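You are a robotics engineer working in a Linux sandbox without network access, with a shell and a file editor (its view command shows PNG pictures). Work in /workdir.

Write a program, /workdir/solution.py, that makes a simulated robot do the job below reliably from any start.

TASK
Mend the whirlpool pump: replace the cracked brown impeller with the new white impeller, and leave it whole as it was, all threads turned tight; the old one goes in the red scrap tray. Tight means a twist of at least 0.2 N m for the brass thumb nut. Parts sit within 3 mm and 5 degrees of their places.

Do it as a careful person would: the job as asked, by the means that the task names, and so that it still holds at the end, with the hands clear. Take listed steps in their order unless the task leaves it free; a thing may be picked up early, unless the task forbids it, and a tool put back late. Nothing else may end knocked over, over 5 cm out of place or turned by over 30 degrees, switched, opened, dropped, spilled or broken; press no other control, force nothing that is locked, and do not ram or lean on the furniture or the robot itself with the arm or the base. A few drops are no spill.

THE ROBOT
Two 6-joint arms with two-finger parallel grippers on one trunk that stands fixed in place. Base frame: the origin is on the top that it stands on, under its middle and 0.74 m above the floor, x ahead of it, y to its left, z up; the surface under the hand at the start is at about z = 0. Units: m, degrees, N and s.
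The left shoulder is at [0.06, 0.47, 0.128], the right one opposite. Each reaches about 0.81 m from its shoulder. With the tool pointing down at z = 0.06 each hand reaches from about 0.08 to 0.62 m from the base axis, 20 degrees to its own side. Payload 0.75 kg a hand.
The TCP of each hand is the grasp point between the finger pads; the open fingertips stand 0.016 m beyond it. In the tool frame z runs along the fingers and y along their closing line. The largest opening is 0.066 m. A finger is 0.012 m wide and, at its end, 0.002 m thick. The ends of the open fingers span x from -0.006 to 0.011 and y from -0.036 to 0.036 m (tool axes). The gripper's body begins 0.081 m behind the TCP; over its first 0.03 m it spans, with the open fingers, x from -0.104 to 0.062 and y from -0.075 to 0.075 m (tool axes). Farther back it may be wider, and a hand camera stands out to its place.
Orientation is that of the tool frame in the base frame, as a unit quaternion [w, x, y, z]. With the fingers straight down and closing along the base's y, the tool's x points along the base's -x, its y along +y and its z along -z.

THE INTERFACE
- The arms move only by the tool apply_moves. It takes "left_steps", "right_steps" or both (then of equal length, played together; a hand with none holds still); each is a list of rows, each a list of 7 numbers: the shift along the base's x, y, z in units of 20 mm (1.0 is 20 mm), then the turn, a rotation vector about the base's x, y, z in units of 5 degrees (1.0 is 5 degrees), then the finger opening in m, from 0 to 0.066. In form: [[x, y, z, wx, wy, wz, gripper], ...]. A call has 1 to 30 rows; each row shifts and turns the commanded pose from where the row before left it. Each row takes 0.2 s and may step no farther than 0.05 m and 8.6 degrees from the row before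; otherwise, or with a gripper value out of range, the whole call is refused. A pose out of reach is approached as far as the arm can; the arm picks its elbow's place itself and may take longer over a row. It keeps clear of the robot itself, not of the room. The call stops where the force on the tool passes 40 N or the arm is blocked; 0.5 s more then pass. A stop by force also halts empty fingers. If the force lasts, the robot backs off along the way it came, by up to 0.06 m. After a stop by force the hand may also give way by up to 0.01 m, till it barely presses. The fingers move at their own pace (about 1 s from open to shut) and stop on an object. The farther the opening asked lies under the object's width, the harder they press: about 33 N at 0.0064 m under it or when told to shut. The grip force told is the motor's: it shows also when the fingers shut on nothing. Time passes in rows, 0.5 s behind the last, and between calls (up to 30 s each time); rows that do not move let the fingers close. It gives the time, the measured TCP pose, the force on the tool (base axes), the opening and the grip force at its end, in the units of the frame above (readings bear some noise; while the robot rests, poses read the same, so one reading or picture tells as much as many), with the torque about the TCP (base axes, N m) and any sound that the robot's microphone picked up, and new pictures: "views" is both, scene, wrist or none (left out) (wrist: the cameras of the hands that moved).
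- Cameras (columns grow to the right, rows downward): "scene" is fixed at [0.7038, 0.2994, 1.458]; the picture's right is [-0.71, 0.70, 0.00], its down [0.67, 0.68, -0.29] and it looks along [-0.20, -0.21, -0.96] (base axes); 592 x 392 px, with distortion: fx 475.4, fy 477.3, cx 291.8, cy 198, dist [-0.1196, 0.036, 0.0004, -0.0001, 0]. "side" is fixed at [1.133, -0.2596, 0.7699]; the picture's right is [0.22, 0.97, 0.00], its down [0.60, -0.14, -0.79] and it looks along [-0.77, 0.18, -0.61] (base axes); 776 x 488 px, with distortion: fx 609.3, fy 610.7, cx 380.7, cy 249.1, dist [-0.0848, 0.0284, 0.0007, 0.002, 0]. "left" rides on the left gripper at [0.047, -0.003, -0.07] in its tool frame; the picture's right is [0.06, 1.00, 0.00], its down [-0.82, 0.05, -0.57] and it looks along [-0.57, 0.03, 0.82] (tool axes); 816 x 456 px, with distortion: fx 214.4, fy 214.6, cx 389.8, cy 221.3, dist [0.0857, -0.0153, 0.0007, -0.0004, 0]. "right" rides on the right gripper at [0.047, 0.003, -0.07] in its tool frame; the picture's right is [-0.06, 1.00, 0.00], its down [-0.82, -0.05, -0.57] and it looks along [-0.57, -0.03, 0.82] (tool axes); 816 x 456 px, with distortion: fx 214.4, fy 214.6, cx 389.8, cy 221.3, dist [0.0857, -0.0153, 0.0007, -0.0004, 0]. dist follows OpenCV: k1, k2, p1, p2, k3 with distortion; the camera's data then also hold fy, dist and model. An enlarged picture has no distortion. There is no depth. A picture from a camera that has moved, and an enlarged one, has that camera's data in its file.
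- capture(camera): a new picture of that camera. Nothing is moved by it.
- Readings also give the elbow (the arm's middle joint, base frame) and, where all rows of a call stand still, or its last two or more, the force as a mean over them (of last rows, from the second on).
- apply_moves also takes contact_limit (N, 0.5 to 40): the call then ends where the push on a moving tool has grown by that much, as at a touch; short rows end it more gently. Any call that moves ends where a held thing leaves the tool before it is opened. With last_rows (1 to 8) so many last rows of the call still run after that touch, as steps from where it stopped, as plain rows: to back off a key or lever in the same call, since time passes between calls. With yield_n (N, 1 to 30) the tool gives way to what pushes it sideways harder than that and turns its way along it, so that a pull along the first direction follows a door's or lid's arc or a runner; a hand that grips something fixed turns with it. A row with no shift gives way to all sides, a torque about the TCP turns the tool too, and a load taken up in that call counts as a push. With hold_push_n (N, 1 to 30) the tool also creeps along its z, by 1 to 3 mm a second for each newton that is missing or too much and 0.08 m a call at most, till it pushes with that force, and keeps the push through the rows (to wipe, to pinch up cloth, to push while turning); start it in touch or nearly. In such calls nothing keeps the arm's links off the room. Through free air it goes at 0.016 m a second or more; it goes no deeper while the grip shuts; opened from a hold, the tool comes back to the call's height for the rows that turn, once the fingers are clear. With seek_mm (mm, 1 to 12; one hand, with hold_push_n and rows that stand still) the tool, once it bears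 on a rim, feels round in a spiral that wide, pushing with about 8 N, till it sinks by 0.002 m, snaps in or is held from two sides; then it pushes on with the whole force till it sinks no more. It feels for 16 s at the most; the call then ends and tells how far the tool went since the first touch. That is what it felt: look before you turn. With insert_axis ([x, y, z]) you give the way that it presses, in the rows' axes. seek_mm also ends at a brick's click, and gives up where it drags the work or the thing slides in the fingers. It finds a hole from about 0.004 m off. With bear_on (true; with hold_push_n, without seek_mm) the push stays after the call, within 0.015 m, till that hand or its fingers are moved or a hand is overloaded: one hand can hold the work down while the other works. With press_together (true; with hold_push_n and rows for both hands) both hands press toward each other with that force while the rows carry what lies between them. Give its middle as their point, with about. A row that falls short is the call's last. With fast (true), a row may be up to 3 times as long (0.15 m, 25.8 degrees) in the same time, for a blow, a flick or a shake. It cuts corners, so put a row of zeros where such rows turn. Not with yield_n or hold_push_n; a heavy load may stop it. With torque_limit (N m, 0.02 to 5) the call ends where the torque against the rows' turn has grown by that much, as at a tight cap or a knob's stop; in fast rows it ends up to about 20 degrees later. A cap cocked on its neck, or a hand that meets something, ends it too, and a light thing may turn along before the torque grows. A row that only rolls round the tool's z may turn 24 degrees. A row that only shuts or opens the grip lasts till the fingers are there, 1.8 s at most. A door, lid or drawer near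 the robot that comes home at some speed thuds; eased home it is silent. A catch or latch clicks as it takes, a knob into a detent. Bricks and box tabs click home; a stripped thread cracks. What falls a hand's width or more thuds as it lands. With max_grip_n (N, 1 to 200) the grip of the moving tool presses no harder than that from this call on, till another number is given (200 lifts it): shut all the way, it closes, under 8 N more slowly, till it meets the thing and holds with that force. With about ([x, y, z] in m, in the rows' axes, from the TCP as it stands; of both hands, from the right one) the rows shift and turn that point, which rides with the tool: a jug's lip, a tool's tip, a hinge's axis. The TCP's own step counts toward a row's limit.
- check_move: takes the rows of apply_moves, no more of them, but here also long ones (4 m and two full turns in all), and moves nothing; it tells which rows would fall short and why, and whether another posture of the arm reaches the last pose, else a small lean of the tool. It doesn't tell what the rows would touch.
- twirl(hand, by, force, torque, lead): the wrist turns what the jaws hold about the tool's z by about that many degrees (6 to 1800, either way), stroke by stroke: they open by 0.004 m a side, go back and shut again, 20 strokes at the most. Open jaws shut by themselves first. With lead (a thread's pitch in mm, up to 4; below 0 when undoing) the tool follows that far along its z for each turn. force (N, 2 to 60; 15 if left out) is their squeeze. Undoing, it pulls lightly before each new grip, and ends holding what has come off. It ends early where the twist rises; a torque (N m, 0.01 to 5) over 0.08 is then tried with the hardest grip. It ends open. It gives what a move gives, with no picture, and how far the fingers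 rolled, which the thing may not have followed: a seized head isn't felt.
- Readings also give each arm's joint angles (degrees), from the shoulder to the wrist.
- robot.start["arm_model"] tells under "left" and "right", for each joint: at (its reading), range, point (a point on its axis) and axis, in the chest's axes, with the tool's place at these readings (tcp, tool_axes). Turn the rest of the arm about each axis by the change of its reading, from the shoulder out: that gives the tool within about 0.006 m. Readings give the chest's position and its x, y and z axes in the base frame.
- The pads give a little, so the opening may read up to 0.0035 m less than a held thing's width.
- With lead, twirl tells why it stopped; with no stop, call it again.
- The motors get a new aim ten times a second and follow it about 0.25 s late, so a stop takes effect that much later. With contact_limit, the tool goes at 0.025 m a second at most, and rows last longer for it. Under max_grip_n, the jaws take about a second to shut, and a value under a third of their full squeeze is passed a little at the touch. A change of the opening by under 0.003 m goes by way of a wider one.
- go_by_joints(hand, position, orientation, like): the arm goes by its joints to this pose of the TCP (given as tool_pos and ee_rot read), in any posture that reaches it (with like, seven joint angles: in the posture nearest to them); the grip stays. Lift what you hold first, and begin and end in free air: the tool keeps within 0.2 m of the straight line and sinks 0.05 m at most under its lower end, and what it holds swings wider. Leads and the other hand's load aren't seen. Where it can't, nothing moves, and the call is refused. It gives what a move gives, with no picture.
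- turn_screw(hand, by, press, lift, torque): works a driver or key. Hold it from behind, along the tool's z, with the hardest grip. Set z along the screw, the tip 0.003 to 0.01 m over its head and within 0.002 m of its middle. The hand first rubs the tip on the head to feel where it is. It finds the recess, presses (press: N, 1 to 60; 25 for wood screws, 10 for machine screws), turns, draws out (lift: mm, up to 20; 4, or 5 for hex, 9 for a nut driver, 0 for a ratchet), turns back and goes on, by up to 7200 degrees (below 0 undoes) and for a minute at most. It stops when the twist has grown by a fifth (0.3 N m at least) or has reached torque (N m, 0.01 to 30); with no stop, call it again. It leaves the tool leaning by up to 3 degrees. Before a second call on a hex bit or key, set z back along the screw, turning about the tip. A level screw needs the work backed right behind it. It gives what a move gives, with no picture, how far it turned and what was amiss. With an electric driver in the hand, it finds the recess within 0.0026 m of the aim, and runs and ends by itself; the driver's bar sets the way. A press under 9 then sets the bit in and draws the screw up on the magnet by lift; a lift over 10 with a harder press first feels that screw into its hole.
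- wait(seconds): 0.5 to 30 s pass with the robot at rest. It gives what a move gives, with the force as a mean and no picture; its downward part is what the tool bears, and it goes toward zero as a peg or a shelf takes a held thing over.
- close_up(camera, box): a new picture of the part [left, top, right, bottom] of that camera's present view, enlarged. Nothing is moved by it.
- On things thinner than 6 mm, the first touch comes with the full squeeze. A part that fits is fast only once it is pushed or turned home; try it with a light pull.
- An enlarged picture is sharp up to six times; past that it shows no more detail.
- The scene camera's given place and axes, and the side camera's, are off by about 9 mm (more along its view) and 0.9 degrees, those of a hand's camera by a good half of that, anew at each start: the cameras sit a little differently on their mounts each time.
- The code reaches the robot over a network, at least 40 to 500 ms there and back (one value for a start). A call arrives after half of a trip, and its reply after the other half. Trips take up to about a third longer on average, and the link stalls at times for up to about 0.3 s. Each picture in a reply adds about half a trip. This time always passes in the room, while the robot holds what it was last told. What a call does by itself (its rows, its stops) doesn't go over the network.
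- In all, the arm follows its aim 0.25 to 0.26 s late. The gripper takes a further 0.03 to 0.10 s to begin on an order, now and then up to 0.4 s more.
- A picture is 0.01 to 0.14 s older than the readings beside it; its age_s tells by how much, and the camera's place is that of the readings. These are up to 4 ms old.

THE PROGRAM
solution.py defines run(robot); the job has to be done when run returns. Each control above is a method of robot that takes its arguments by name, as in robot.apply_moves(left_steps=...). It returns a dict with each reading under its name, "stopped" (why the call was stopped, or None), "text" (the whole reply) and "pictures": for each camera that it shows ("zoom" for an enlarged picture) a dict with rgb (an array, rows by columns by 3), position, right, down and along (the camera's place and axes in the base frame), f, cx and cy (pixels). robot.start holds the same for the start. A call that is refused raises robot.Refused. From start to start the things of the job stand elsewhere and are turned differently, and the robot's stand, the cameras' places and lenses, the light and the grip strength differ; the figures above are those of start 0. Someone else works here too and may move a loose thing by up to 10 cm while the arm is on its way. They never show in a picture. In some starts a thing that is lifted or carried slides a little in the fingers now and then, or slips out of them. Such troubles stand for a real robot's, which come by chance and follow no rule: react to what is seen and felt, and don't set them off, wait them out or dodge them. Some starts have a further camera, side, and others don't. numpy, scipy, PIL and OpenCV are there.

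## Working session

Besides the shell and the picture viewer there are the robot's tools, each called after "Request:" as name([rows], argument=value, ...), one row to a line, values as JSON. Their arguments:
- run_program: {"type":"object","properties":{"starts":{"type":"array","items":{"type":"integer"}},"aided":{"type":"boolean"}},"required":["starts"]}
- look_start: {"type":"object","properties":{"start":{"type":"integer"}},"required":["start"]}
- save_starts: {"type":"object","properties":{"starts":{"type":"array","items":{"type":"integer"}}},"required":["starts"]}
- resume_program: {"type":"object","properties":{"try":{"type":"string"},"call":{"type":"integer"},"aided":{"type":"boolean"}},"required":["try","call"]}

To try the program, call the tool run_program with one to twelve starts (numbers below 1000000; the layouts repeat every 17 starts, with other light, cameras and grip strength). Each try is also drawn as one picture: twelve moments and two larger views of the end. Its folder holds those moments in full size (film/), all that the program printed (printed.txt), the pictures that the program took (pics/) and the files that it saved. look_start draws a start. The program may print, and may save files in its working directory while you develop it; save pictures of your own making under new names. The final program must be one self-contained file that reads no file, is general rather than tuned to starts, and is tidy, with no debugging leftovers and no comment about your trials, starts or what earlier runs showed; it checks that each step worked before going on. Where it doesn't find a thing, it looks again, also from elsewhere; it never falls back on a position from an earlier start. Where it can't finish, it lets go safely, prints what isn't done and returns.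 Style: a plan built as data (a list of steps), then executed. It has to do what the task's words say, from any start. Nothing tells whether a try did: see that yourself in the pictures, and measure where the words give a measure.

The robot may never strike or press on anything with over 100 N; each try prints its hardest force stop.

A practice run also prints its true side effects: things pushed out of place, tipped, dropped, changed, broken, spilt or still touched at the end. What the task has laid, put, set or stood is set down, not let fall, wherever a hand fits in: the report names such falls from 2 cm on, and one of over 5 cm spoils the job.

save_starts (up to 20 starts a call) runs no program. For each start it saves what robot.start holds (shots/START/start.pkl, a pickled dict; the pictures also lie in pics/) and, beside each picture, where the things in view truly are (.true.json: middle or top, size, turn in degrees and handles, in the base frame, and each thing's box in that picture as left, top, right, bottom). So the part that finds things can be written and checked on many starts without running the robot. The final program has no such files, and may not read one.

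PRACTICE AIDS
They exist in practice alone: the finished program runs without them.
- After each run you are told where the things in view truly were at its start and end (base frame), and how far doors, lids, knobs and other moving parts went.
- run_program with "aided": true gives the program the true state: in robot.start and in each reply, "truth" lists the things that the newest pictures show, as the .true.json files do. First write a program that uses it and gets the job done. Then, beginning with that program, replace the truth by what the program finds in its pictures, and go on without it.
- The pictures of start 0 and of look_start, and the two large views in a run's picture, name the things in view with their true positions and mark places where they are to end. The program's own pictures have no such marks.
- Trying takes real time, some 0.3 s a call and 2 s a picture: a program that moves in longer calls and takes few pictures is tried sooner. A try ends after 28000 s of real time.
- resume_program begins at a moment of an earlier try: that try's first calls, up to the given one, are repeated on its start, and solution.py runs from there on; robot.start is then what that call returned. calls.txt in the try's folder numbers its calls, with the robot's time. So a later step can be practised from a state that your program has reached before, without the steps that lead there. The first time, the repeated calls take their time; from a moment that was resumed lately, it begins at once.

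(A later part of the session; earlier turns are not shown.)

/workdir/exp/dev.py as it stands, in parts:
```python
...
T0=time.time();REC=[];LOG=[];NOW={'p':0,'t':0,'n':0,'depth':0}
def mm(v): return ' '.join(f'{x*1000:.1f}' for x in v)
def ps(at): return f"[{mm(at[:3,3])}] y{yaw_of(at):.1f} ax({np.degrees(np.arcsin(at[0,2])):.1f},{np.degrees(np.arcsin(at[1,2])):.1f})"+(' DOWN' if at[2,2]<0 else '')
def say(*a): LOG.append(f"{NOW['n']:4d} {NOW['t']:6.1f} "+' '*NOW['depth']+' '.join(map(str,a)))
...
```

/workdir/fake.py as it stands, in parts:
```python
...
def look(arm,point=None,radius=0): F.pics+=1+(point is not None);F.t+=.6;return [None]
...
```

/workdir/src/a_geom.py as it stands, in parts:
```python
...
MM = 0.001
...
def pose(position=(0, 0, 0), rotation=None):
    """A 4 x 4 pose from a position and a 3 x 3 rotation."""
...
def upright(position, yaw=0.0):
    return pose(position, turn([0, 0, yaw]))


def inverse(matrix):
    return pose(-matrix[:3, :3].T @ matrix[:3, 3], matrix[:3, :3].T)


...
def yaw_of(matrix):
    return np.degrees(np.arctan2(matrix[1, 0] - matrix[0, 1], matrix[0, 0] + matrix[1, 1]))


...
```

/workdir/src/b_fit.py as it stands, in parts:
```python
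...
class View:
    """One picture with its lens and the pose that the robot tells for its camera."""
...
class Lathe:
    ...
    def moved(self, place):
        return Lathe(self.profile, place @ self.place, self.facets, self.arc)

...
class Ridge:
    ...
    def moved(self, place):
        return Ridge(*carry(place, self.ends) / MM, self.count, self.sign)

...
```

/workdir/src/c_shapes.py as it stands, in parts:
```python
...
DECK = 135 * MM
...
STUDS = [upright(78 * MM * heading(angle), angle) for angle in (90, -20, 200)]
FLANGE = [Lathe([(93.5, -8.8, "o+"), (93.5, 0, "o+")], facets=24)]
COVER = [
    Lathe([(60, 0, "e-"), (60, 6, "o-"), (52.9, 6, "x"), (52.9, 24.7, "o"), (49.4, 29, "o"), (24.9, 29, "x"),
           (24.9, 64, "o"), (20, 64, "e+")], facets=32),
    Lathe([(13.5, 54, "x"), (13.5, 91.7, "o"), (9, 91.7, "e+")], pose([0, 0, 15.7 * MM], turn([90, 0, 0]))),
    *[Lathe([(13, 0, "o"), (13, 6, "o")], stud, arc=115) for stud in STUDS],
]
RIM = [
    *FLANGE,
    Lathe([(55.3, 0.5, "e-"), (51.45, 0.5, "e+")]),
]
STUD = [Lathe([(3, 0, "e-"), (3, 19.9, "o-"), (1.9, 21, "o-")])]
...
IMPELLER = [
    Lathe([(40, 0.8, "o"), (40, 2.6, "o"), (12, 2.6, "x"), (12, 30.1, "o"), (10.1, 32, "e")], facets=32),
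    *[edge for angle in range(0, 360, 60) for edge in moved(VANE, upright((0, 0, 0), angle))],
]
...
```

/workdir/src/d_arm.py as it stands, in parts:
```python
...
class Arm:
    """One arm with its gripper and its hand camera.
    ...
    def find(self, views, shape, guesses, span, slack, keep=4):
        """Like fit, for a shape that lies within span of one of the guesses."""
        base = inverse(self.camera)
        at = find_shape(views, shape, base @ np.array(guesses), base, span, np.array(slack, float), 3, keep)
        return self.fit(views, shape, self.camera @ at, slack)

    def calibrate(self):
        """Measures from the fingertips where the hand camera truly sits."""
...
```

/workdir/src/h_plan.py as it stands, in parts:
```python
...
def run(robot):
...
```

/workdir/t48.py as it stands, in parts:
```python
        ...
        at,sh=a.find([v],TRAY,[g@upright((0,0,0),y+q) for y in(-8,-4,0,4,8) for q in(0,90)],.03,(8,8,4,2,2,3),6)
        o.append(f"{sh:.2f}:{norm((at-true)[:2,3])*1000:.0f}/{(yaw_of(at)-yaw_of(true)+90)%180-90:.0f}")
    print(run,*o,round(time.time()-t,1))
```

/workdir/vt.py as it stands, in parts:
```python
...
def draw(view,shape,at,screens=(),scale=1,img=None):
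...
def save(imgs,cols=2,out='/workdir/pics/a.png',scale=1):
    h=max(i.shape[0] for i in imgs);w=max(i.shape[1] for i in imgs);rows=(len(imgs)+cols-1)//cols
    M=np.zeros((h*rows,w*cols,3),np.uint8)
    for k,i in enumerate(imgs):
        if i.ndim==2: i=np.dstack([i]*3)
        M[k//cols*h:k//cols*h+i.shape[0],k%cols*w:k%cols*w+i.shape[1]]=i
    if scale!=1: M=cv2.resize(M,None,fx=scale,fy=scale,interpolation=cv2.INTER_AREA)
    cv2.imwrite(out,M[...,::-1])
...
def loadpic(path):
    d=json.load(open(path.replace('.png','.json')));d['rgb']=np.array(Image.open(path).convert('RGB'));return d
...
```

```bash
cd /workdir && head -5 runs/043_start1030/calls.txt | cut -c1-200; grep -n "capture\|close_up" runs/043_start1030/calls.txt | awk '{print $1,$2,$4,$5}' | tr '\n' ';' | cut -c1-9000; echo; ls runs/043_start1030/pics | head; cat runs/043_start1030/pics/$(ls runs/043_start1030/pics | grep json | sed -n 20p)
```

```text
1 5.3 s apply_moves
2 6.1 s apply_moves
3 11.6 s apply_moves
4 11.7 s capture
5 18.6 s apply_moves
4:4 11.7 capture ;6:6 18.7 capture ;7:7 19.2 capture ;8:8 19.3 close_up ;10:10 26.4 capture ;12:12 35.2 capture ;13:13 35.8 close_up ;15:15 42.5 capture ;18:18 47.7 capture ;19:19 47.8 close_up ;22:22 49.7 capture ;23:23 49.8 close_up ;36:36 71.5 capture ;37:37 71.6 close_up ;44:44 84.3 capture ;45:45 84.4 close_up ;52:52 97.4 capture ;53:53 97.5 close_up ;60:60 110.2 capture ;61:61 110.3 close_up ;68:68 123.1 capture ;69:69 123.2 close_up ;76:76 136.1 capture ;77:77 136.2 close_up ;84:84 148.8 capture ;85:85 148.9 close_up ;93:93 162.9 capture ;94:94 163.0 close_up ;99:99 175.4 capture ;102:102 180.6 capture ;103:103 180.7 close_up ;106:106 182.6 capture ;107:107 182.7 close_up ;112:112 186.3 capture ;113:113 186.4 close_up ;115:115 188.0 capture ;117:117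 195.2 capture ;126:126 203.5 capture ;127:127 203.7 close_up ;129:129 210.6 capture ;132:132 215.7 capture ;133:133 215.8 close_up ;136:136 217.8 capture ;137:137 218.0 close_up ;149:149 237.7 capture ;150:150 237.8 close_up ;156:156 248.2 capture ;157:157 248.3 close_up ;163:163 259.0 capture ;164:164 259.1 close_up ;170:170 269.8 capture ;171:171 269.9 close_up ;177:177 280.6 capture ;178:178 280.8 close_up ;184:184 291.6 capture ;185:185 291.7 close_up ;191:191 302.4 capture ;192:192 302.5 close_up ;198:198 313.1 capture ;199:199 313.2 close_up ;205:205 324.1 capture ;206:206 324.2 close_up ;210:210 332.6 capture ;212:212 335.5 capture ;213:213 335.6 close_up ;216:216 337.7 capture ;217:217 337.8 close_up ;222:222 341.4 capture ;223:223 341.5 close_up ;225:225 343.1 capture ;227:227 348.5 capture ;237:237 357.5 capture ;238:238 357.6 close_up ;240:240 365.5 capture ;243:243 371.0 capture ;244:244 371.1 close_up ;247:247 373.2 capture ;248:248 373.3 close_up ;256:256 385.1 capture ;257:257 385.2 close_up ;264:264 396.8 capture ;265:265 396.9 close_up ;272:272 408.4 capture ;273:273 408.5 close_up ;280:280 420.3 capture ;281:281 420.4 close_up ;288:288 432.7 capture ;289:289 432.9 close_up ;296:296 444.5 capture ;297:297 444.6 close_up ;304:304 456.9 capture ;305:305 457.0 close_up ;312:312 469.0 capture ;313:313 469.1 close_up ;320:320 480.7 capture ;321:321 480.8 close_up ;328:328 492.3 capture ;329:329 492.4 close_up ;336:336 504.1 capture ;337:337 504.2 close_up ;344:344 515.9 capture ;345:345 516.0 close_up ;349:349 522.0 capture ;350:350 522.1 close_up ;354:354 530.4 capture ;357:357 536.5 capture ;358:358 536.6 close_up ;361:361 538.5 capture ;362:362 538.6 close_up ;366:366 541.5 capture ;367:367 541.6 close_up ;369:369 543.2 capture ;371:371 548.1 capture ;380:380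 556.5 capture ;381:381 556.6 close_up ;383:383 564.3 capture ;386:386 569.4 capture ;389:389 571.5 capture ;393:393 574.9 capture ;395:395 576.6 capture ;397:397 586.5 capture ;407:407 596.3 capture ;409:409 604.5 capture ;412:412 609.6 capture ;415:415 611.6 capture ;420:420 615.3 capture ;422:422 616.6 capture ;425:425 625.5 capture ;426:426 626.0 capture ;428:428 630.0 capture ;430:430 634.5 capture ;440:440 643.6 capture ;442:442 646.9 capture ;445:445 660.0 capture ;446:446 660.5 close_up ;449:449 670.8 capture ;453:453 677.7 capture ;455:455 682.8 capture ;458:458 688.1 capture ;461:461 692.6 capture ;464:464 694.7 capture ;467:467 697.6 capture ;469:469 704.3 capture ;471:471 707.1 capture ;476:476 716.0 capture ;478:478 718.4 capture ;493:493 729.4 capture ;496:496 732.5 capture ;501:501 751.2 capture ;504:504 761.4 capture ;507:507 766.4 capture ;510:510 768.7 capture ;513:513 772.1 capture ;516:516 781.4 capture ;521:521 790.1 capture ;524:524 794.6 capture ;530:530 798.6 capture ;536:536 808.5 capture ;540:540 815.2 capture ;542:542 817.5 capture ;545:545 819.2 capture ;549:549 824.8 capture ;553:553 827.3 capture ;556:556 830.6 capture ;562:562 834.6 capture ;565:565 837.9 capture ;567:567 840.2 capture ;572:572 843.5 capture ;576:576 849.0 capture ;581:581 852.2 capture ;586:586 859.9 capture ;590:590 862.4 capture ;594:594 867.9 capture ;599:599 871.1 capture ;602:602 874.9 capture ;604:604 877.2 capture ;609:609 880.5 capture ;612:612 883.8 capture ;617:617 887.0 capture ;620:620 890.4 capture ;624:624 892.8 capture ;629:629 900.5 capture ;634:634 903.7 capture ;639:639 911.4 capture ;644:644 914.6 capture ;650:650 924.5 capture ;655:655 927.8 capture ;658:658 931.1 capture ;662:662 933.6 capture ;666:666 944.7 capture ;676:676 954.3 capture ;679:679 964.3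 capture ;681:681 972.6 capture ;684:684 977.5 capture ;687:687 979.8 capture ;690:690 983.4 capture ;693:693 993.1 capture ;697:697 999.6 capture ;701:701 1002.1 capture ;707:707 1012.0 capture ;710:710 1016.5 capture ;713:713 1018.5 capture ;717:717 1024.0 capture ;720:720 1028.5 capture ;724:724 1031.0 capture ;727:727 1034.4 capture ;730:730 1036.1 capture ;735:735 1043.5 capture ;739:739 1046.0 capture ;742:742 1049.3 capture ;745:745 1051.0 capture ;749:749 1056.6 capture ;753:753 1059.1 capture ;757:757 1064.6 capture ;761:761 1067.1 capture ;764:764 1070.8 capture ;769:769 1079.6 capture ;773:773 1082.1 capture ;776:776 1085.4 capture ;778:778 1087.8 capture ;782:782 1090.3 capture ;785:785 1093.6 capture ;789:789 1096.0 capture ;795:795 1106.1 capture ;799:799 1108.5 capture ;804:804 1116.3 capture ;808:808 1118.8 capture ;813:813 1126.3 capture ;816:816 1128.1 capture ;819:819 1131.4 capture ;824:824 1134.9 capture ;828:828 1145.5 capture ;838:838 1154.8 capture ;841:841 1165.1 capture ;843:843 1173.2 capture ;846:846 1177.9 capture ;849:849 1180.2 capture ;852:852 1183.8 capture ;855:855 1193.2 capture ;859:859 1199.7 capture ;863:863 1202.3 capture ;867:867 1208.0 capture ;872:872 1211.2 capture ;876:876 1216.7 capture ;878:878 1219.0 capture ;882:882 1221.5 capture ;886:886 1227.0 capture ;890:890 1229.5 capture ;893:893 1233.0 capture ;897:897 1235.5 capture ;900:900 1238.9 capture ;906:906 1242.9 capture ;910:910 1248.2 capture ;913:913 1249.9 capture ;919:919 1259.7 capture ;923:923 1266.4 capture ;937:937 1276.7 capture ;940:940 1279.8 capture ;945:945 1288.3 capture ;947:947 1292.5 capture ;950:950 1297.8 capture ;953:953 1302.3 capture ;956:956 1304.7 capture ;961:961 1308.8 capture ;963:963 1310.6 capture ;965:965 1313.9 capture ;970:970 1322.4 capture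 ;972:972 1324.7 capture ;976:976 1327.2 capture ;979:979 1330.5 capture ;981:981 1332.9 capture ;985:985 1335.4 capture ;988:988 1338.7 capture ;991:991 1343.2 capture ;996:996 1346.7 capture ;1000:1000 1352.2 capture ;1004:1004 1354.7 capture ;1007:1007 1358.0 capture ;1012:1012 1361.2 capture ;1015:1015 1364.6 capture ;1019:1019 1367.0 capture ;1025:1025 1376.9 capture ;1028:1028 1381.4 capture ;1032:1032 1383.9 capture ;1035:1035 1387.2 capture ;1040:1040 1390.5 capture ;1043:1043 1394.0 capture ;1048:1048 1397.2 capture ;1052:1052 1402.7 capture ;1057:1057 1406.0 capture ;1061:1061 1411.5 capture ;1066:1066 1414.8 capture ;1071:1071 1422.5 capture ;1076:1076 1425.7 capture ;1079:1079 1429.0 capture ;1084:1084 1432.3 capture ;1088:1088 1437.8 capture ;1094:1094 1441.8 capture ;1099:1099 1449.5 capture ;1104:1104 1452.7 capture ;1108:1108 1463.9 capture ;1119:1119 1474.0 capture ;1122:1122 1484.3 capture ;1124:1124 1492.5 capture ;1127:1127 1497.3 capture ;1130:1130 1499.6 capture ;1133:1133 1503.2 capture ;1136:1136 1512.7 capture ;1139:1139 1517.0 capture ;1144:1144 1525.9 capture ;1149:1149 1529.2 capture ;1155:1155 1538.8 capture ;1161:1161 1542.8 capture ;1164:1164 1546.1 capture ;1169:1169 1554.8 capture ;1174:1174 1563.4 capture ;1178:1178 1565.9 capture ;1181:1181 1569.2 capture ;1185:1185 1571.8 capture ;1188:1188 1575.1 capture ;1193:1193 1578.3 capture ;1199:1199 1588.1 capture ;1204:1204 1597.0 capture ;1208:1208 1599.5 capture ;1211:1211 1602.8 capture ;1216:1216 1606.2 capture ;1220:1220 1611.8 capture ;1233:1233 1621.6 capture ;1236:1236 1624.9 capture ;1241:1241 1632.9 capture ;1243:1243 1637.2 capture ;1245:1245 1640.2 capture ;1248:1248 1642.5 capture ;1253:1253 1646.8 capture ;1255:1255 1648.5 capture ;1257:1257 1651.9 capture ;1260:1260 1656.3 capture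 ;1262:1262 1658.7 capture ;1264:1264 1660.8 capture ;1268:1268 1663.5 capture ;1271:1271 1666.9 capture ;1275:1275 1669.4 capture ;1278:1278 1672.8 capture ;1283:1283 1676.3 capture ;1286:1286 1679.6 capture ;1290:1290 1682.1 capture ;1295:1295 1689.8 capture ;1300:1300 1693.1 capture ;1304:1304 1698.7 capture ;1308:1308 1701.1 capture ;1311:1311 1704.4 capture ;1316:1316 1707.7 capture ;1319:1319 1711.0 capture ;1323:1323 1713.5 capture ;1326:1326 1717.2 capture ;1330:1330 1719.6 capture ;1334:1334 1725.2 capture ;1338:1338 1727.7 capture ;1341:1341 1730.9 capture ;1345:1345 1733.4 capture ;1349:1349 1738.9 capture ;1351:1351 1741.2 capture ;1355:1355 1743.7 capture ;1360:1360 1751.3 capture ;1366:1366 1755.3 capture ;1369:1369 1758.7 capture ;1373:1373 1765.4 capture ;1376:1376 1769.9 capture ;1381:1381 1773.1 capture ;1387:1387 1783.0 capture ;1389:1389 1785.3 capture ;1394:1394 1788.6 capture ;1398:1398 1799.5 capture ;1410:1410 1810.4 capture ;1413:1413 1820.7 capture ;1415:1415 1828.8 capture ;1418:

000_left.json
000_left.png
000_right.json
000_right.png
000_scene.json
000_scene.png
000_side.json
000_side.png
006_scene.json
006_scene.png
{"position": [0.3052, 0.0184, 0.2509], "right": [-0.5068, -0.8606, 0.0509], "down": [-0.6639, 0.4272, 0.6138], "along": [-0.55, 0.2773, -0.7878], "f": 574.9, "cx": 368.3, "cy": 312.2, "age_s": 0.125}
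```

```bash
cd /workdir && cat vt.py; cat ov.py; cat fake.py; cat src/a_geom.py
```

```text
# offline helpers
import pickle,glob,json,sys
exec(open('/workdir/src/a_geom.py').read()); exec(open('/workdir/src/b_fit.py').read())
np.set_printoptions(precision=3,suppress=True,linewidth=200)
def draw(view,shape,at,screens=(),scale=1,img=None):
    rows=outline(shape,inverse(at)[:3,3])
    px,nm,seen=trace(view,rows,at)
    if img is None:
        img=view.rgb.copy(); img[view.hidden>0]=img[view.hidden>0]//2+np.array([0,0,90],np.uint8)
        img=cv2.resize(img,None,fx=scale,fy=scale,interpolation=cv2.INTER_CUBIC)
    if seen.sum()<1: return img
    g,w=match_edges(view,px[seen],nm[seen],rows[seen,9],1.0)
    for p,gg,ww in zip(px[seen],g,w):
        c=(0,255,0) if (ww>0.17 and abs(gg)<1) else (255,0,255)
        cv2.circle(img,tuple((((p+0.5)*scale-0.5)*16).round().astype(int)),16,c,-1,cv2.LINE_AA,4)
    return img
def save(imgs,cols=2,out='/workdir/pics/a.png',scale=1):
    h=max(i.shape[0] for i in imgs);w=max(i.shape[1] for i in imgs);rows=(len(imgs)+cols-1)//cols
    M=np.zeros((h*rows,w*cols,3),np.uint8)
    for k,i in enumerate(imgs):
        if i.ndim==2: i=np.dstack([i]*3)
        M[k//cols*h:k//cols*h+i.shape[0],k%cols*w:k%cols*w+i.shape[1]]=i
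    if scale!=1: M=cv2.resize(M,None,fx=scale,fy=scale,interpolation=cv2.INTER_AREA)
    cv2.imwrite(out,M[...,::-1])
def pic(r): return list(r['pics'].values())[0]
from PIL import Image
def loadpic(path):
    d=json.load(open(path.replace('.png','.json')));d['rgb']=np.array(Image.open(path).convert('RGB'));return d
def toolpose(r,h):
    q=r[h+'_ee_rot'];return pose(r[h+'_tool_pos'],Rotation.from_quat([q[1],q[2],q[3],q[0]]).as_matrix())
def bundle(groups,P,free,reaches=(6,4,3,2,1.5,1,1),psig=3.0):
    """groups: dicts(items=[(view,fn)],at,slack[,guess]); returns P"""
    P=dict(P);P00=dict(P);ng=len(groups);nf=len(free)
    for g in groups: g.setdefault('guess',g['at']);g['st']=g.get('st',None)
    for reach in reaches:
        H=np.zeros((6*ng+nf,)*2);b=np.zeros(6*ng+nf);tot=[]
        for k,g in enumerate(groups):
            at=g['at'];eye=inverse(at)[:3,3];idx=list(range(6*k,6*k+6))+list(range(6*ng,6*ng+nf));sc=[]
            piv=np.mean([x.middle for x in g['items'][0][1](P)],0)
            for v,fn in g['items']:
                rows=outline(fn(P),eye);px,nm,seen=trace(v,rows,at)
                if seen.sum()<5: continue
                px,nm=px[seen],nm[seen];gap,w=match_edges(v,px,nm,rows[seen,9],reach)
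                J=[np.sum((v.project(carry(nudge(at,0.01*e,piv),rows[seen,:3]))-px)*nm,1)/0.01 for e in np.eye(6)]
                for f in free:
                    r2=np.vstack([x.edges(eye) for x in fn({**P,f:P[f]+0.001})])
                    J.append(np.sum((v.project(carry(at,r2[seen,:3]))-px)*nm,1)/0.001 if len(r2)==len(rows) else np.zeros(len(px)))
                J=np.column_stack(J);W=0.15*w/reach**2/(1+(gap/reach)**2)**2
                H[np.ix_(idx,idx)]+=J.T@(W[:,None]*J);b[idx]+=J.T@(W*gap)
                sc.append(np.minimum(w/.35,1)*np.exp(-.5*(gap/reach)**2))
            g['share']=np.concatenate(sc).mean() if sc else 0;g['piv']=piv
            d=inverse(g['guess'])@at;st=np.r_[(carry(d,piv)-piv)/MM,turn_vector(d)];g['st']=st
            s=np.array(g['slack'],float)**-2;i6=idx[:6];H[i6,i6]+=s;b[i6]-=s*st
        for j,f in enumerate(free): H[6*ng+j,6*ng+j]+=psig**-2;b[6*ng+j]-=(P[f]-P00[f])*psig**-2
        x=np.linalg.solve(H,b)
        for k,g in enumerate(groups): g['at']=nudge(g['at'],x[6*k:6*k+6],g['piv'])
        for j,f in enumerate(free): P[f]+=x[6*ng+j]
    sd=np.sqrt(np.diag(np.linalg.inv(H)))[6*ng:]
    print(' '.join(f'{f}={P[f]:.2f}({s:.2f})' for f,s in zip(free,sd)))
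    return P
def loadsrc(*names):
    for n in names: exec(open(f'/workdir/src/{n}.py').read(),globals())
loadsrc('c_shapes','d_arm')
def unview(d):
    v=View(dict(rgb=cv2.imdecode(d['rgb'],1),f=d['focal'][0],fy=d['focal'][1],cx=d['centre'][0],cy=d['centre'][1],dist=d['dist'],right=d['pose'][:3,0],down=d['pose'][:3,1],along=d['pose'][:3,2],position=d['pose'][:3,3]))
    v.hidden=cv2.imdecode(d['hidden'],0);return v
def loadrec(run): return pickle.load(open(glob.glob(f'/workdir/runs/{run}*/rec.pkl')[0],'rb'))
def camof(r): return pose(r['read'][:3,3],r['twist']@r['read'][:3,:3])@r['mount']
# overlays of recorded fits: python3 ov.py RUN idx idx ...  (idx or idx.z for the zoom)
from vt2 import *
from vt import *
def unplain(p): return [Lathe(*b[1:]) if b[0]=='L' else Ridge(*(b[1]/MM),b[2],b[3]) for b in p]
def rundir(run): return glob.glob(f'/workdir/runs/{run}*')[0]
def views_of(run,r):
    vs=[]
    for call,h in r['views']:
        v=View(loadpic(sorted([f for f in glob.glob(f'{rundir(run)}/pics/*.png') if '/000_' not in f],key=lambda f:int(f.split('/')[-1].split('_')[0]))[call]));v.hidden=cv2.imdecode(h,0);vs.append(v)
    return vs
if __name__=='__main__':
    run=sys.argv[1];R=pickle.load(open(rundir(run)+'/rec.pkl','rb'));ims=[]
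    for a in sys.argv[2:]:
        r=R[int(a.split('.')[0])];v=views_of(run,r)[-1 if '.' in a else 0]
        im=draw(v,unplain(r['shape']),inverse(r['camera'])@r['at']);im=cv2.resize(im,(816,456));cv2.putText(im,f"{a} {r['tag']} {r['share']:.2f}",(5,22),0,.7,(255,255,0),2);ims.append(im)
    save(ims,2 if len(ims)>1 else 1)
# offline stand-in for the robot: perfect vision, crude contacts; checks logic, row limits and planning
from vt2 import *
import vt,time,sys,io,contextlib
exec(open('/workdir/reach.py').read().split("if __name__")[0])
G=vt.__dict__
from vt import *
def scenefile(n):
    for d in sorted(glob.glob('runs/011_start*')+[d for d in glob.glob('runs/*_start*') if int(d[5:8])>=17]):
        f=[f for f in sorted(glob.glob(d+'/pics/0*_scene.png')) if '000_' not in f]
        if f and int(d.split('start')[1])%17==n: return f[0]
    return f'shots/{n}/pics/000_scene.png'
class Refused(Exception): pass
class Fake:
    Refused=Refused
    def __init__(s,n,seed=0,move=False):
        s.start=pickle.load(open(f'shots/{n}/start.pkl','rb'));s.n=n;s.t=0;s.rng=np.random.default_rng(seed)
        T=truth(n);g=lambda k:[t for t in T if k in t['name']]
        U=lambda t,z:upright([*t['centre'][:2],z],t['yaw'])
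        s.pump=U(g('motor')[0],DECK);s.leaf=U(g('leaflet')[0],0);w=g('white')[0];s.white=U(w,w['centre'][2]-.016)
        s.scene=View(loadpic(scenefile(n)))
        s.tray=U(g('red')[0],0) if g('red') else SP(s.scene,s.scene.pose,TRAY_COLOURS,np.array([.25,0,0]),.6,.02,np.arange(0,180,20))[1]
        s.parts=pump_parts()
        for p in s.parts.values(): p.at=s.pump@p.seat if p.on_pump is not None else s.white
        s.cmd={h:toolpose(s.start,h) for h in('left','right')};s.w={h:.066 for h in s.cmd};s.held={h:None for h in s.cmd};s.act=dict(s.cmd);s.tq=0;s.calls=0;s.pics=0;s.note=[]
    def stud(s,p):
        return p.shape is NUT and min(norm((s.pump@k-p.at)[:2,3]) for k in STUDS)<.003 and .13<p.at[2,3]<DECK+.0211
    def reply(s,h,stopped=None,text=''):
        r={'time_s':s.t,'stopped':stopped,'text':text}
        for k in s.cmd:
            x,y,z,w=Rotation.from_matrix(s.act[k][:3,:3]).as_quat()
            r.update({k+'_tool_pos':s.act[k][:3,3].tolist(),k+'_ee_rot':[w,x,y,z],k+'_width':s.w[k],k+'_joint angles':[0]*7,k+'_force':[0,0,(s.act[k][2,3]-s.cmd[k][2,3])*2000],k+'_wrist_torque':[0,0,s.tq]})
        return r
    def apply_moves(s,left_steps=None,right_steps=None,max_grip_n=None):
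        h='left' if left_steps else 'right';rows=left_steps or right_steps;assert 1<=len(rows)<=30;s.calls+=1;s.t+=.9;arm=[a for a in s.job.arms if a.side==h][0]
        for r in rows:
            d,w=np.array(r[:3])*.02,np.array(r[3:6])*5;c=s.cmd[h];s.t+=.2
            assert norm(d)<=.05 and 0<=r[6]<=.066 and (norm(w)<=8.6 or(norm(w)<=24 and norm(d)<1e-6 and norm(np.cross(w,c[:3,2]))<1e-3)),r
            s.cmd[h]=c=pose(c[:3,3]+d,turn(w)@c[:3,:3]);s.act[h]=c.copy()
            if np.isinf(arm.strain(c)): s.note.append(f'strain@{s.t:.0f}{h[0]}{np.round([*grip_of(c)[0],*grip_of(c)[1:]],2).tolist()}') if not s.note or not s.note[-1].startswith('strain') else 0
            g=s.job.room.clearance(arm,c,r[6],None,False) if 0 else 0
            if r[6]>.03:
                s.w[h]=r[6];s.held[h]=None;s.tq=0
            elif not s.held[h]:
                s.t+=.6;p=min(s.parts.values(),key=lambda p:norm(p.middle-grip_of(c)[0]))
                if norm(p.middle-grip_of(c)[0])<.012: s.held[h]=[p,inverse(c)@p.at];s.w[h]=p.width
                else: s.w[h]=0
            if s.held[h]:
                p,g=s.held[h];at=c@g
                if s.stud(p):
                    dy=wrap(yaw_of(at)-yaw_of(p.at));z=p.at[2,3]-DECK
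                    if z<NUT_LOOSE-1e-5 or (abs(dy)>1 and z<NUT_LOOSE+1e-5):
                        z=min(z+dy/360*MM*.96,NUT_LOOSE);p.at=upright([*p.at[:2,3],DECK+max(z,NUT_TIGHT)],yaw_of(at))
                        if z<NUT_TIGHT:
                            s.tq=min(s.tq+abs(dy)*.1,.6)
                        continue
                r_=norm((at-s.pump)[:2,3]);low=0 if r_>.1 else DECK+(NUT_LOOSE if p.shape is NUT else p.seat[2,3])
                up=max(0,low-at[2,3]);s.act[h]=shifted(c,UP*up);p.at=s.act[h]@g
        return s.reply(h)
    def go_by_joints(s,hand,position,orientation,like):
        w,x,y,z=orientation;n=pose(position,Rotation.from_quat([x,y,z,w]).as_matrix());assert norm(turn_vector(n@inverse(s.cmd[hand])))<3,turn_vector(n@inverse(s.cmd[hand]))
        s.cmd[hand]=s.act[hand]=n;return s.reply(hand)
    def capture(s,camera):
        s.pics+=1;return {'pictures':{'scene':loadpic(scenefile(s.n))}}
SP=G['search_pattern']
def sp(view,camera,pattern,middle,*a):
    return 1.0,(F.leaf if pattern is LEAFLET_COLOURS else F.tray if pattern is TRAY_COLOURS else F.parts[NEW].at if pattern is IMPELLER_COLOURS else upright(F.pump[:3,3])).copy()
def fit(arm,views,shape,guess,slack):
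    if shape is NUT or shape is IMPELLER or shape is COVER:
        p=min([p for p in F.parts.values() if p.shape is shape],key=lambda p:norm((p.at-guess)[:3,3]))
        if norm((p.at-guess)[:3,3])>.03: return guess,.1
        per=p.period or .01;d=yaw_of(inverse(p.at)@guess)
        return p.at@upright((0,0,0),round(d/per)*per),.8
    return (F.tray if shape is TRAY else F.pump).copy(),.8
def look(arm,point=None,radius=0): F.pics+=1+(point is not None);F.t+=.6;return [None]
def cal(arm): arm.calibrated=True;return 1
G['search_pattern']=sp;Arm.fit=fit;Arm.find=lambda arm,v,shape,gs,span,sl,keep=4:fit(arm,v,shape,gs[len(gs)//2],sl);Arm.look=look;Arm.mask=lambda*a:None;Arm.calibrate=cal
_mt=Room.map_table
def mt(s,view,camera):
    t=view.tints;w=t['wood'].astype(np.uint8);pts=np.argwhere(cv2.erode(w,np.ones((5,5),np.uint8)))[:,::-1];h=np.zeros_like(w);cv2.fillConvexPoly(h,cv2.convexHull(pts.astype(np.int32)),1)
    t['wood']=t['wood']|(cv2.dilate(t['dark'].astype(np.uint8),np.ones((7,7),np.uint8))&h>0);_mt(s,view,camera)
Room.map_table=mt
init=Job.__init__
def ji(self,robot): init(self,robot);robot.job=self
Job.__init__=ji
def spy(cls,name,fmt):
    f=getattr(cls,name)
    def g(self,*a,**k):
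        r=f(self,*a,**k);m=fmt(self,a,r)
        if m: F.note.append(m)
        return r
    setattr(cls,name,g)
spy(Room,'stance',lambda s,a,r:f"T{r[0].side[0]}{grip_of(r[1])[2]:.0f}/{r[3]-r[2]:.0f}")
spy(Room,'best_grip',lambda s,a,r:f"G{a[0].name[4:7]}:{r[1].side[0]}{grip_of(r[2])[2]:.0f},{wrap(grip_of(r[2])[1]-bearing(a[0].middle-r[1].shoulder)):.0f}c{r[0]:.0f}" if r[1] else 'Gnone')
spy(Job,'put_down',lambda s,a,r:f"P({a[0].tool[0,3]:.2f},{a[0].tool[1,3]:.2f})")
def rt(s,a,r):
    g=s.clearance(a[0],shifted(np.array(r),-.012*UP),a[0].opening,laden=a[0].load is not None).min()
    return f'gap{g*1000:.0f}' if g<.005 and s.floor==0 else ''
spy(Room,'route',rt)
if __name__=='__main__':
  for n in map(int,sys.argv[1:]) if sys.argv[1:] else range(17):
    F=Fake(n);t=time.time();out=io.StringIO()
    try:
        with contextlib.redirect_stdout(out): G['run'](F)
    finally: print(n,f'{F.t:.0f}s calls {F.calls} pics {F.pics} cpu {time.time()-t:.0f}',' '.join(F.note),[l for l in out.getvalue().split('\n') if l.startswith(('  ','Not'))][:8],flush=True)
"""Mends the whirlpool pump: opens it, swaps the cracked impeller for the new one and screws it shut again.

The steps are listed in PLAN, at the end of this file. The scene camera shows roughly where things are; the hand cameras
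measure them exactly, by laying the edges of their shapes on the pictures. Each step checks its result, and is taken up
again after a trouble.
"""

from contextlib import suppress
from copy import copy
from dataclasses import dataclass
from functools import cached_property, partial
from itertools import product

import cv2
import numpy as np
from scipy.spatial import ConvexHull
from scipy.spatial.transform import Rotation

MM = 0.001
UP = np.array([0.0, 0.0, 1.0])


# ---------------------------------------------------------------- poses

def pose(position=(0, 0, 0), rotation=None):
    """A 4 x 4 pose from a position and a 3 x 3 rotation."""
    matrix = np.eye(4)
    matrix[:3, 3] = position
    if rotation is not None:
        matrix[:3, :3] = rotation
    return matrix


def turn(vector):
    """The rotation matrix of a rotation vector given in degrees."""
    return cv2.Rodrigues(np.radians(np.asarray(vector, float)))[0]


def turn_vector(rotation):
    return Rotation.from_matrix(rotation[:3, :3]).as_rotvec(degrees=True)


def turn_onto(first, second):
    """The shortest rotation from one direction to another."""
    return turn(unit(np.cross(first, second)) * angle_between(first, second))


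def upright(position, yaw=0.0):
    return pose(position, turn([0, 0, yaw]))


def inverse(matrix):
    return pose(-matrix[:3, :3].T @ matrix[:3, 3], matrix[:3, :3].T)


def carry(matrix, points):
    return np.asarray(points) @ matrix[:3, :3].T + matrix[:3, 3]


def yaw_of(matrix):
    return np.degrees(np.arctan2(matrix[1, 0] - matrix[0, 1], matrix[0, 0] + matrix[1, 1]))


def tilt_of(matrix):
    return angle_between(matrix[..., :3, 2], UP)


def shifted(at, shift):
    at = np.array(at)
    at[..., :3, 3] += shift
    return at


def offset(to, start):
    """The shift and the turn (degrees) from one pose to another, as six numbers in the base's axes."""
    return np.concatenate([to[:3, 3] - start[:3, 3], turn_vector(to @ inverse(start))])


def displaced(at, by):
    """The reverse of offset."""
    return pose(at[:3, 3] + by[:3], turn(by[3:]) @ at[:3, :3])


def heading(angle):
    angle = np.radians(angle)
    return np.stack([np.cos(angle), np.sin(angle), np.zeros_like(angle)], -1)


def bearing(vector):
    return np.degrees(np.arctan2(vector[..., 1], vector[..., 0]))


def wrap(angle):
    return (angle + 180) % 360 - 180


def norm(vector):
    return float(np.linalg.norm(vector))


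def lengths(vectors):
    return np.linalg.norm(vectors, axis=-1)


def unit(vectors):
    return vectors / (lengths(vectors)[..., None] + 1e-12)


def angle_between(first, second):
    return np.degrees(np.arccos(np.clip(np.sum(first * second, -1), -1, 1)))


def excess(values):
    return np.maximum(values, 0)


def grid(middle, span, pitch):
    """A level square of points round a middle."""
    ticks = np.arange(-np.ceil(span / pitch), np.ceil(span / pitch) + 1) * pitch
    return middle + np.stack(np.meshgrid(ticks, ticks, [0.0]), -1)[:, :, 0]


def circle(radius, height, count=16):
    return radius * heading(np.arange(count) * 360 / count) + height * UP


def polygon(corners, count):
    """So many points on each side of a closed polygon."""
    corners = np.array(corners, float)
    return np.vstack([np.linspace(a, b, count, endpoint=False) for a, b in zip(corners, np.roll(corners, -1, 0))])


def rectangle(half_x, half_y, height, count=6):
    return polygon([(half_x * i, half_y * j, height) for i, j in ((1, 1), (-1, 1), (-1, -1), (1, -1))], count)
```

View /workdir/pics/a.png

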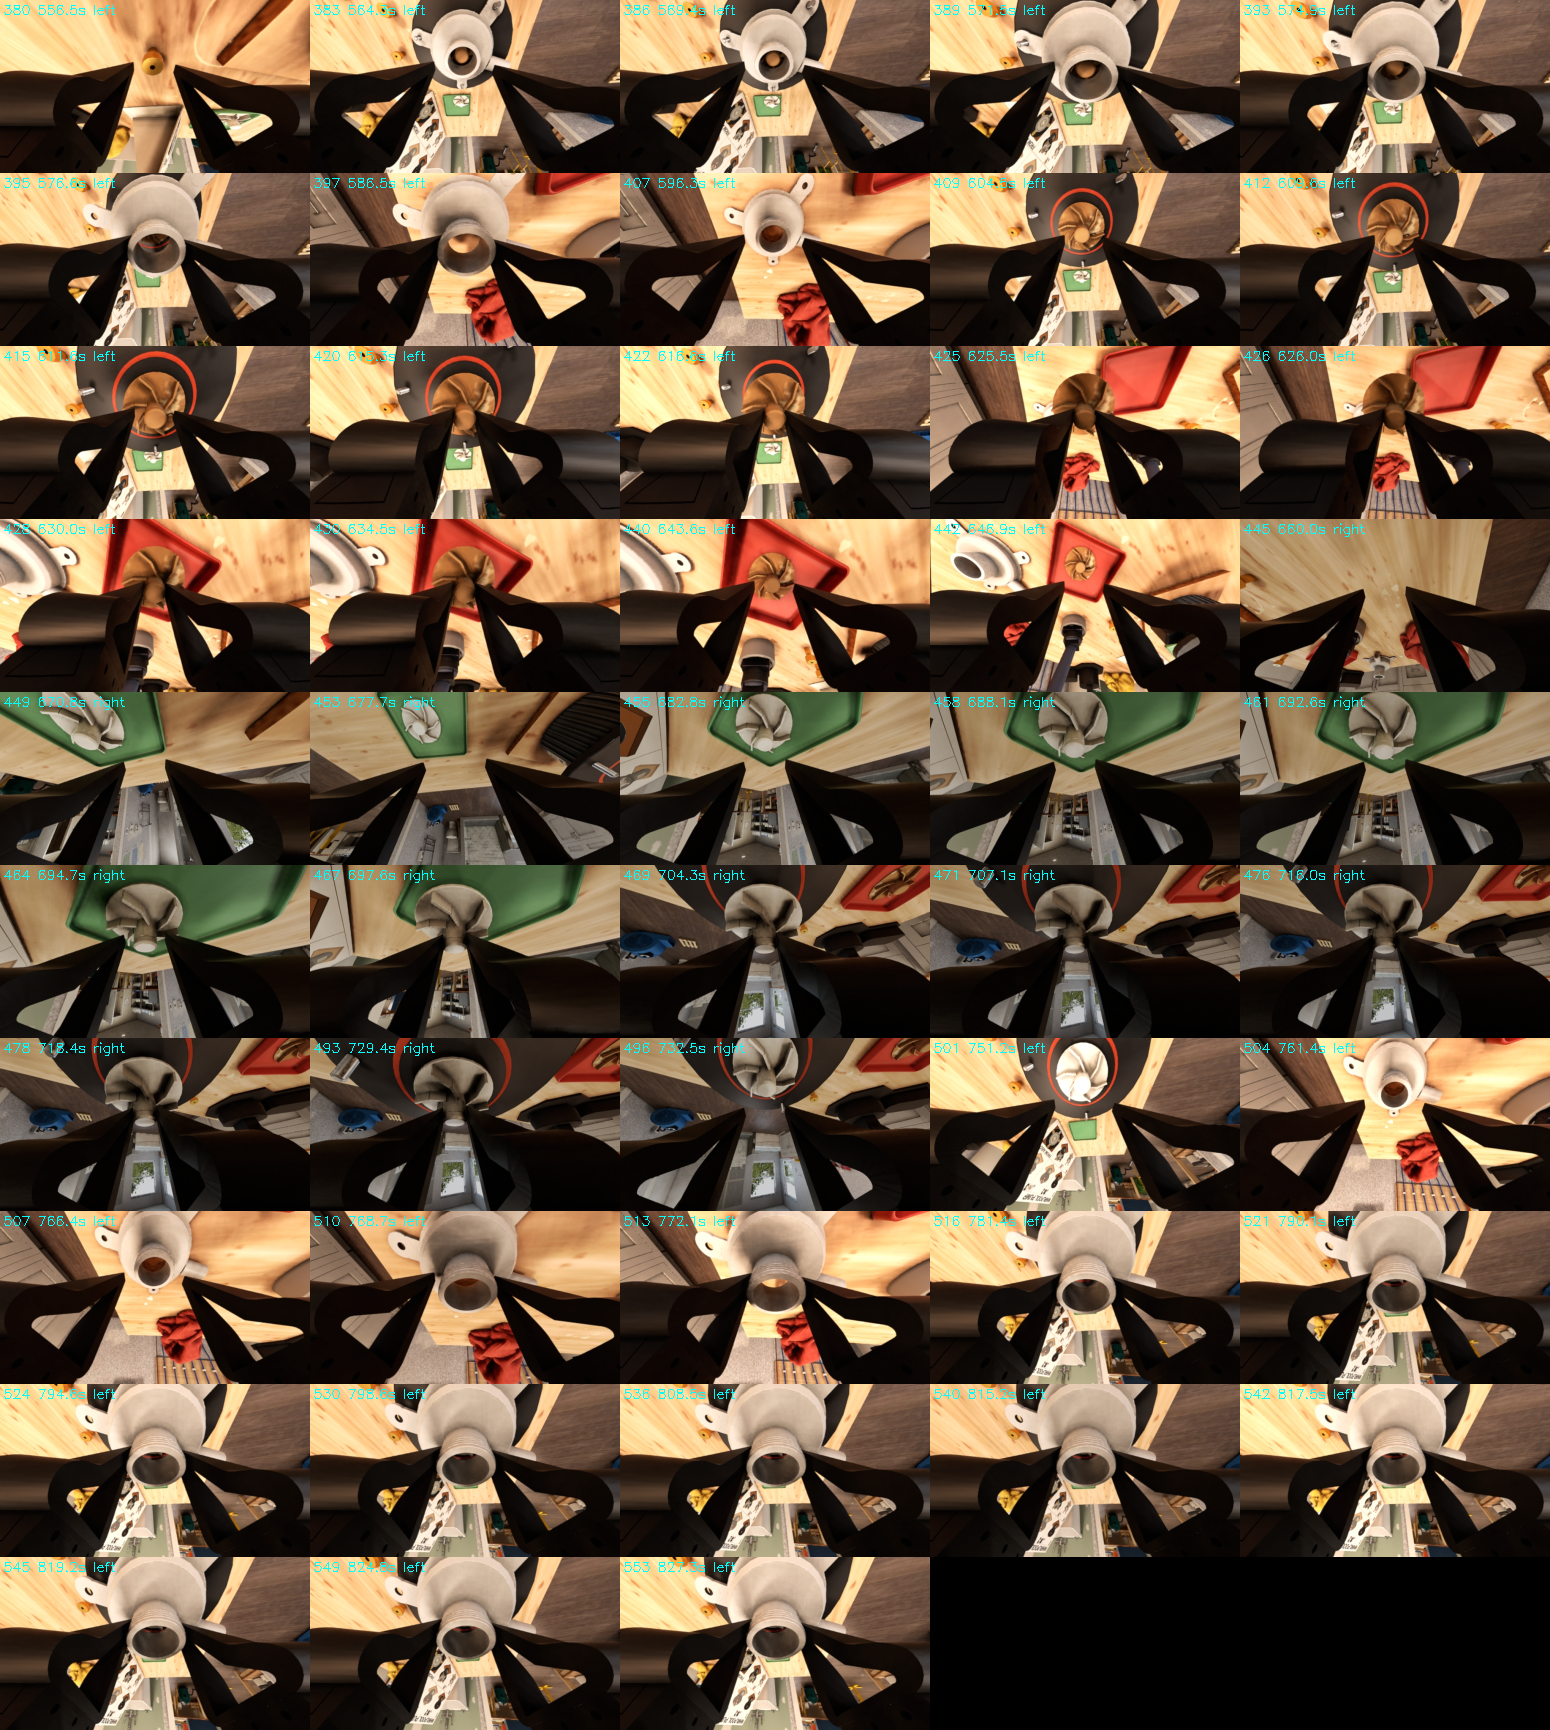

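```bash
cd /workdir && export OMP_NUM_THREADS=1 && cat > t60.py <<'E'
# offline replay of vision on an unlogged run
from vt2 import *
from vt import *
import vt
class Run:
    def __init__(s,run):
        s.dir=f'/workdir/runs/{run}';calls=[l.split() for l in open(s.dir+'/calls.txt')];P=[c for c in calls if c[3] in('capture','close_up')]
        F=sorted([f for f in glob.glob(s.dir+'/pics/*.png') if '/000_' not in f],key=lambda f:int(f.split('/')[-1].split('_')[0]))
        s.file={int(c[0]):f for c,f in zip(P,F)};s.time={int(c[0]):float(c[1]) for c in P};s.queue=[]
        n=int(run.split('start')[1]);s.start=dict(pickle.load(open(f'/workdir/shots/{n}/start.pkl','rb')))
        s.arms={h:Arm(s,h) for h in('left','right')};s.told={h:a.mount.copy() for h,a in s.arms.items()}
    def capture(s,camera): return {'pictures':{camera:loadpic(s.file[s.queue.pop(0)])}}
    def close_up(s,camera,box): return {'pictures':{'zoom':loadpic(s.file[s.queue.pop(0)])}}
    def at(s,n,width):
        h=s.file[n].split('_')[-1][:-4];a=s.arms[h];a.read=View(loadpic(s.file[n])).pose@inverse(s.told[h]);a.width=width;s.queue=[n,n+1];return a
def mm(v): return ' '.join(f'{x*1000:.1f}' for x in v)
def ps(at): return f"[{mm(at[:3,3])}] y{yaw_of(at):.1f} ax({np.degrees(np.arcsin(at[0,2])):.1f},{np.degrees(np.arcsin(at[1,2])):.1f})"
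def show(a,v,items,label='',scale=1):
    im=None
    for shape,at in items: im=draw(v,shape,inverse(a.camera)@at,img=im,scale=scale)
    cv2.putText(im,label,(5,22),0,.7,(0,255,255),2);return im
E
ls shots | tr '\n' ' '; cat vt2.py
```

```text
0 1 10 100 101 102 103 104 105 106 107 108 109 11 110 111 112 113 114 115 116 117 118 119 12 120 121 122 123 124 125 126 127 128 129 13 130 131 132 133 134 135 136 137 138 139 14 15 16 2 3 4 5 6 7 8 9 from vt import *
loadsrc('e_room','f_eyes','g_job','h_plan')
```

Request:
save_starts(starts=[1030,1043,1060])

```text
shots/1030: start.pkl, pics/000_scene.true.json, pics/000_right.true.json, pics/000_left.true.json, pics/000_side.true.json
shots/1043: start.pkl, pics/000_scene.true.json, pics/000_right.true.json, pics/000_left.true.json, pics/000_side.true.json
shots/1060: start.pkl, pics/000_scene.true.json, pics/000_right.true.json, pics/000_left.true.json, pics/000_side.true.json
```

```bash
cd /workdir && export OMP_NUM_THREADS=1 && python3 -c "
import json
for t in json.load(open('shots/1030/pics/000_scene.true.json')): print({k:t[k] for k in t if k in('name','centre','yaw','top','middle','turn')})
" | cut -c1-200; cat > t61.py <<'E'
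from t60 import *
R=Run('043_start1030')
a=R.at(7,0.045);print('cal',a.calibrate(),mm((a.mount-R.told['left'])[:3,3]))
a=R.at(445,0.045);print('cal',a.calibrate(),mm((a.mount-R.told['right'])[:3,3]))
def shape(closed,imp=None):
    s=list(FLANGE if closed else RIM)+(list(COVER) if closed else [])
    if imp is not None: s+=moved(IMPELLER,imp)
    return s+[b for st in STUDS for b in moved(STUD,st)]
ims=[]
for n,closed in((383,1),(386,1),(389,1),(409,0),(412,0),(501,0)):
    a=R.at(n,0.066 if n!=409 and n!=412 else .044);v=a.look()
    g=[upright([.337,.067,DECK+z*MM],112+y) for z in(-12,-4,4,12) for y in(-5,0,5)]
    at,sh=a.find(v,shape(closed),g,.03,(8,8,8,3,3,3));print(n,f'{sh:.2f}',ps(at));ims.append(show(a,v[0],[(shape(closed),at)],str(n)))
save(ims)
E
python3 t61.py
```

```text
{}
{}
cal 0.5417332142479512 0.0 0.0 0.0
cal 0.9485908268701989 -3.5 3.9 3.8
383 0.68 [330.3 74.9 135.1] y110.9 ax(3.6,1.6)
386 0.67 [330.6 75.2 134.8] y111.2 ax(3.7,1.7)
389 0.68 [332.9 76.4 134.6] y111.8 ax(3.7,1.7)
409 0.86 [331.1 75.1 134.7] y111.5 ax(3.7,1.7)
412 0.84 [331.9 75.6 134.4] y111.7 ax(3.6,1.8)
501 0.90 [331.9 74.4 133.4] y111.8 ax(3.3,1.7)
```

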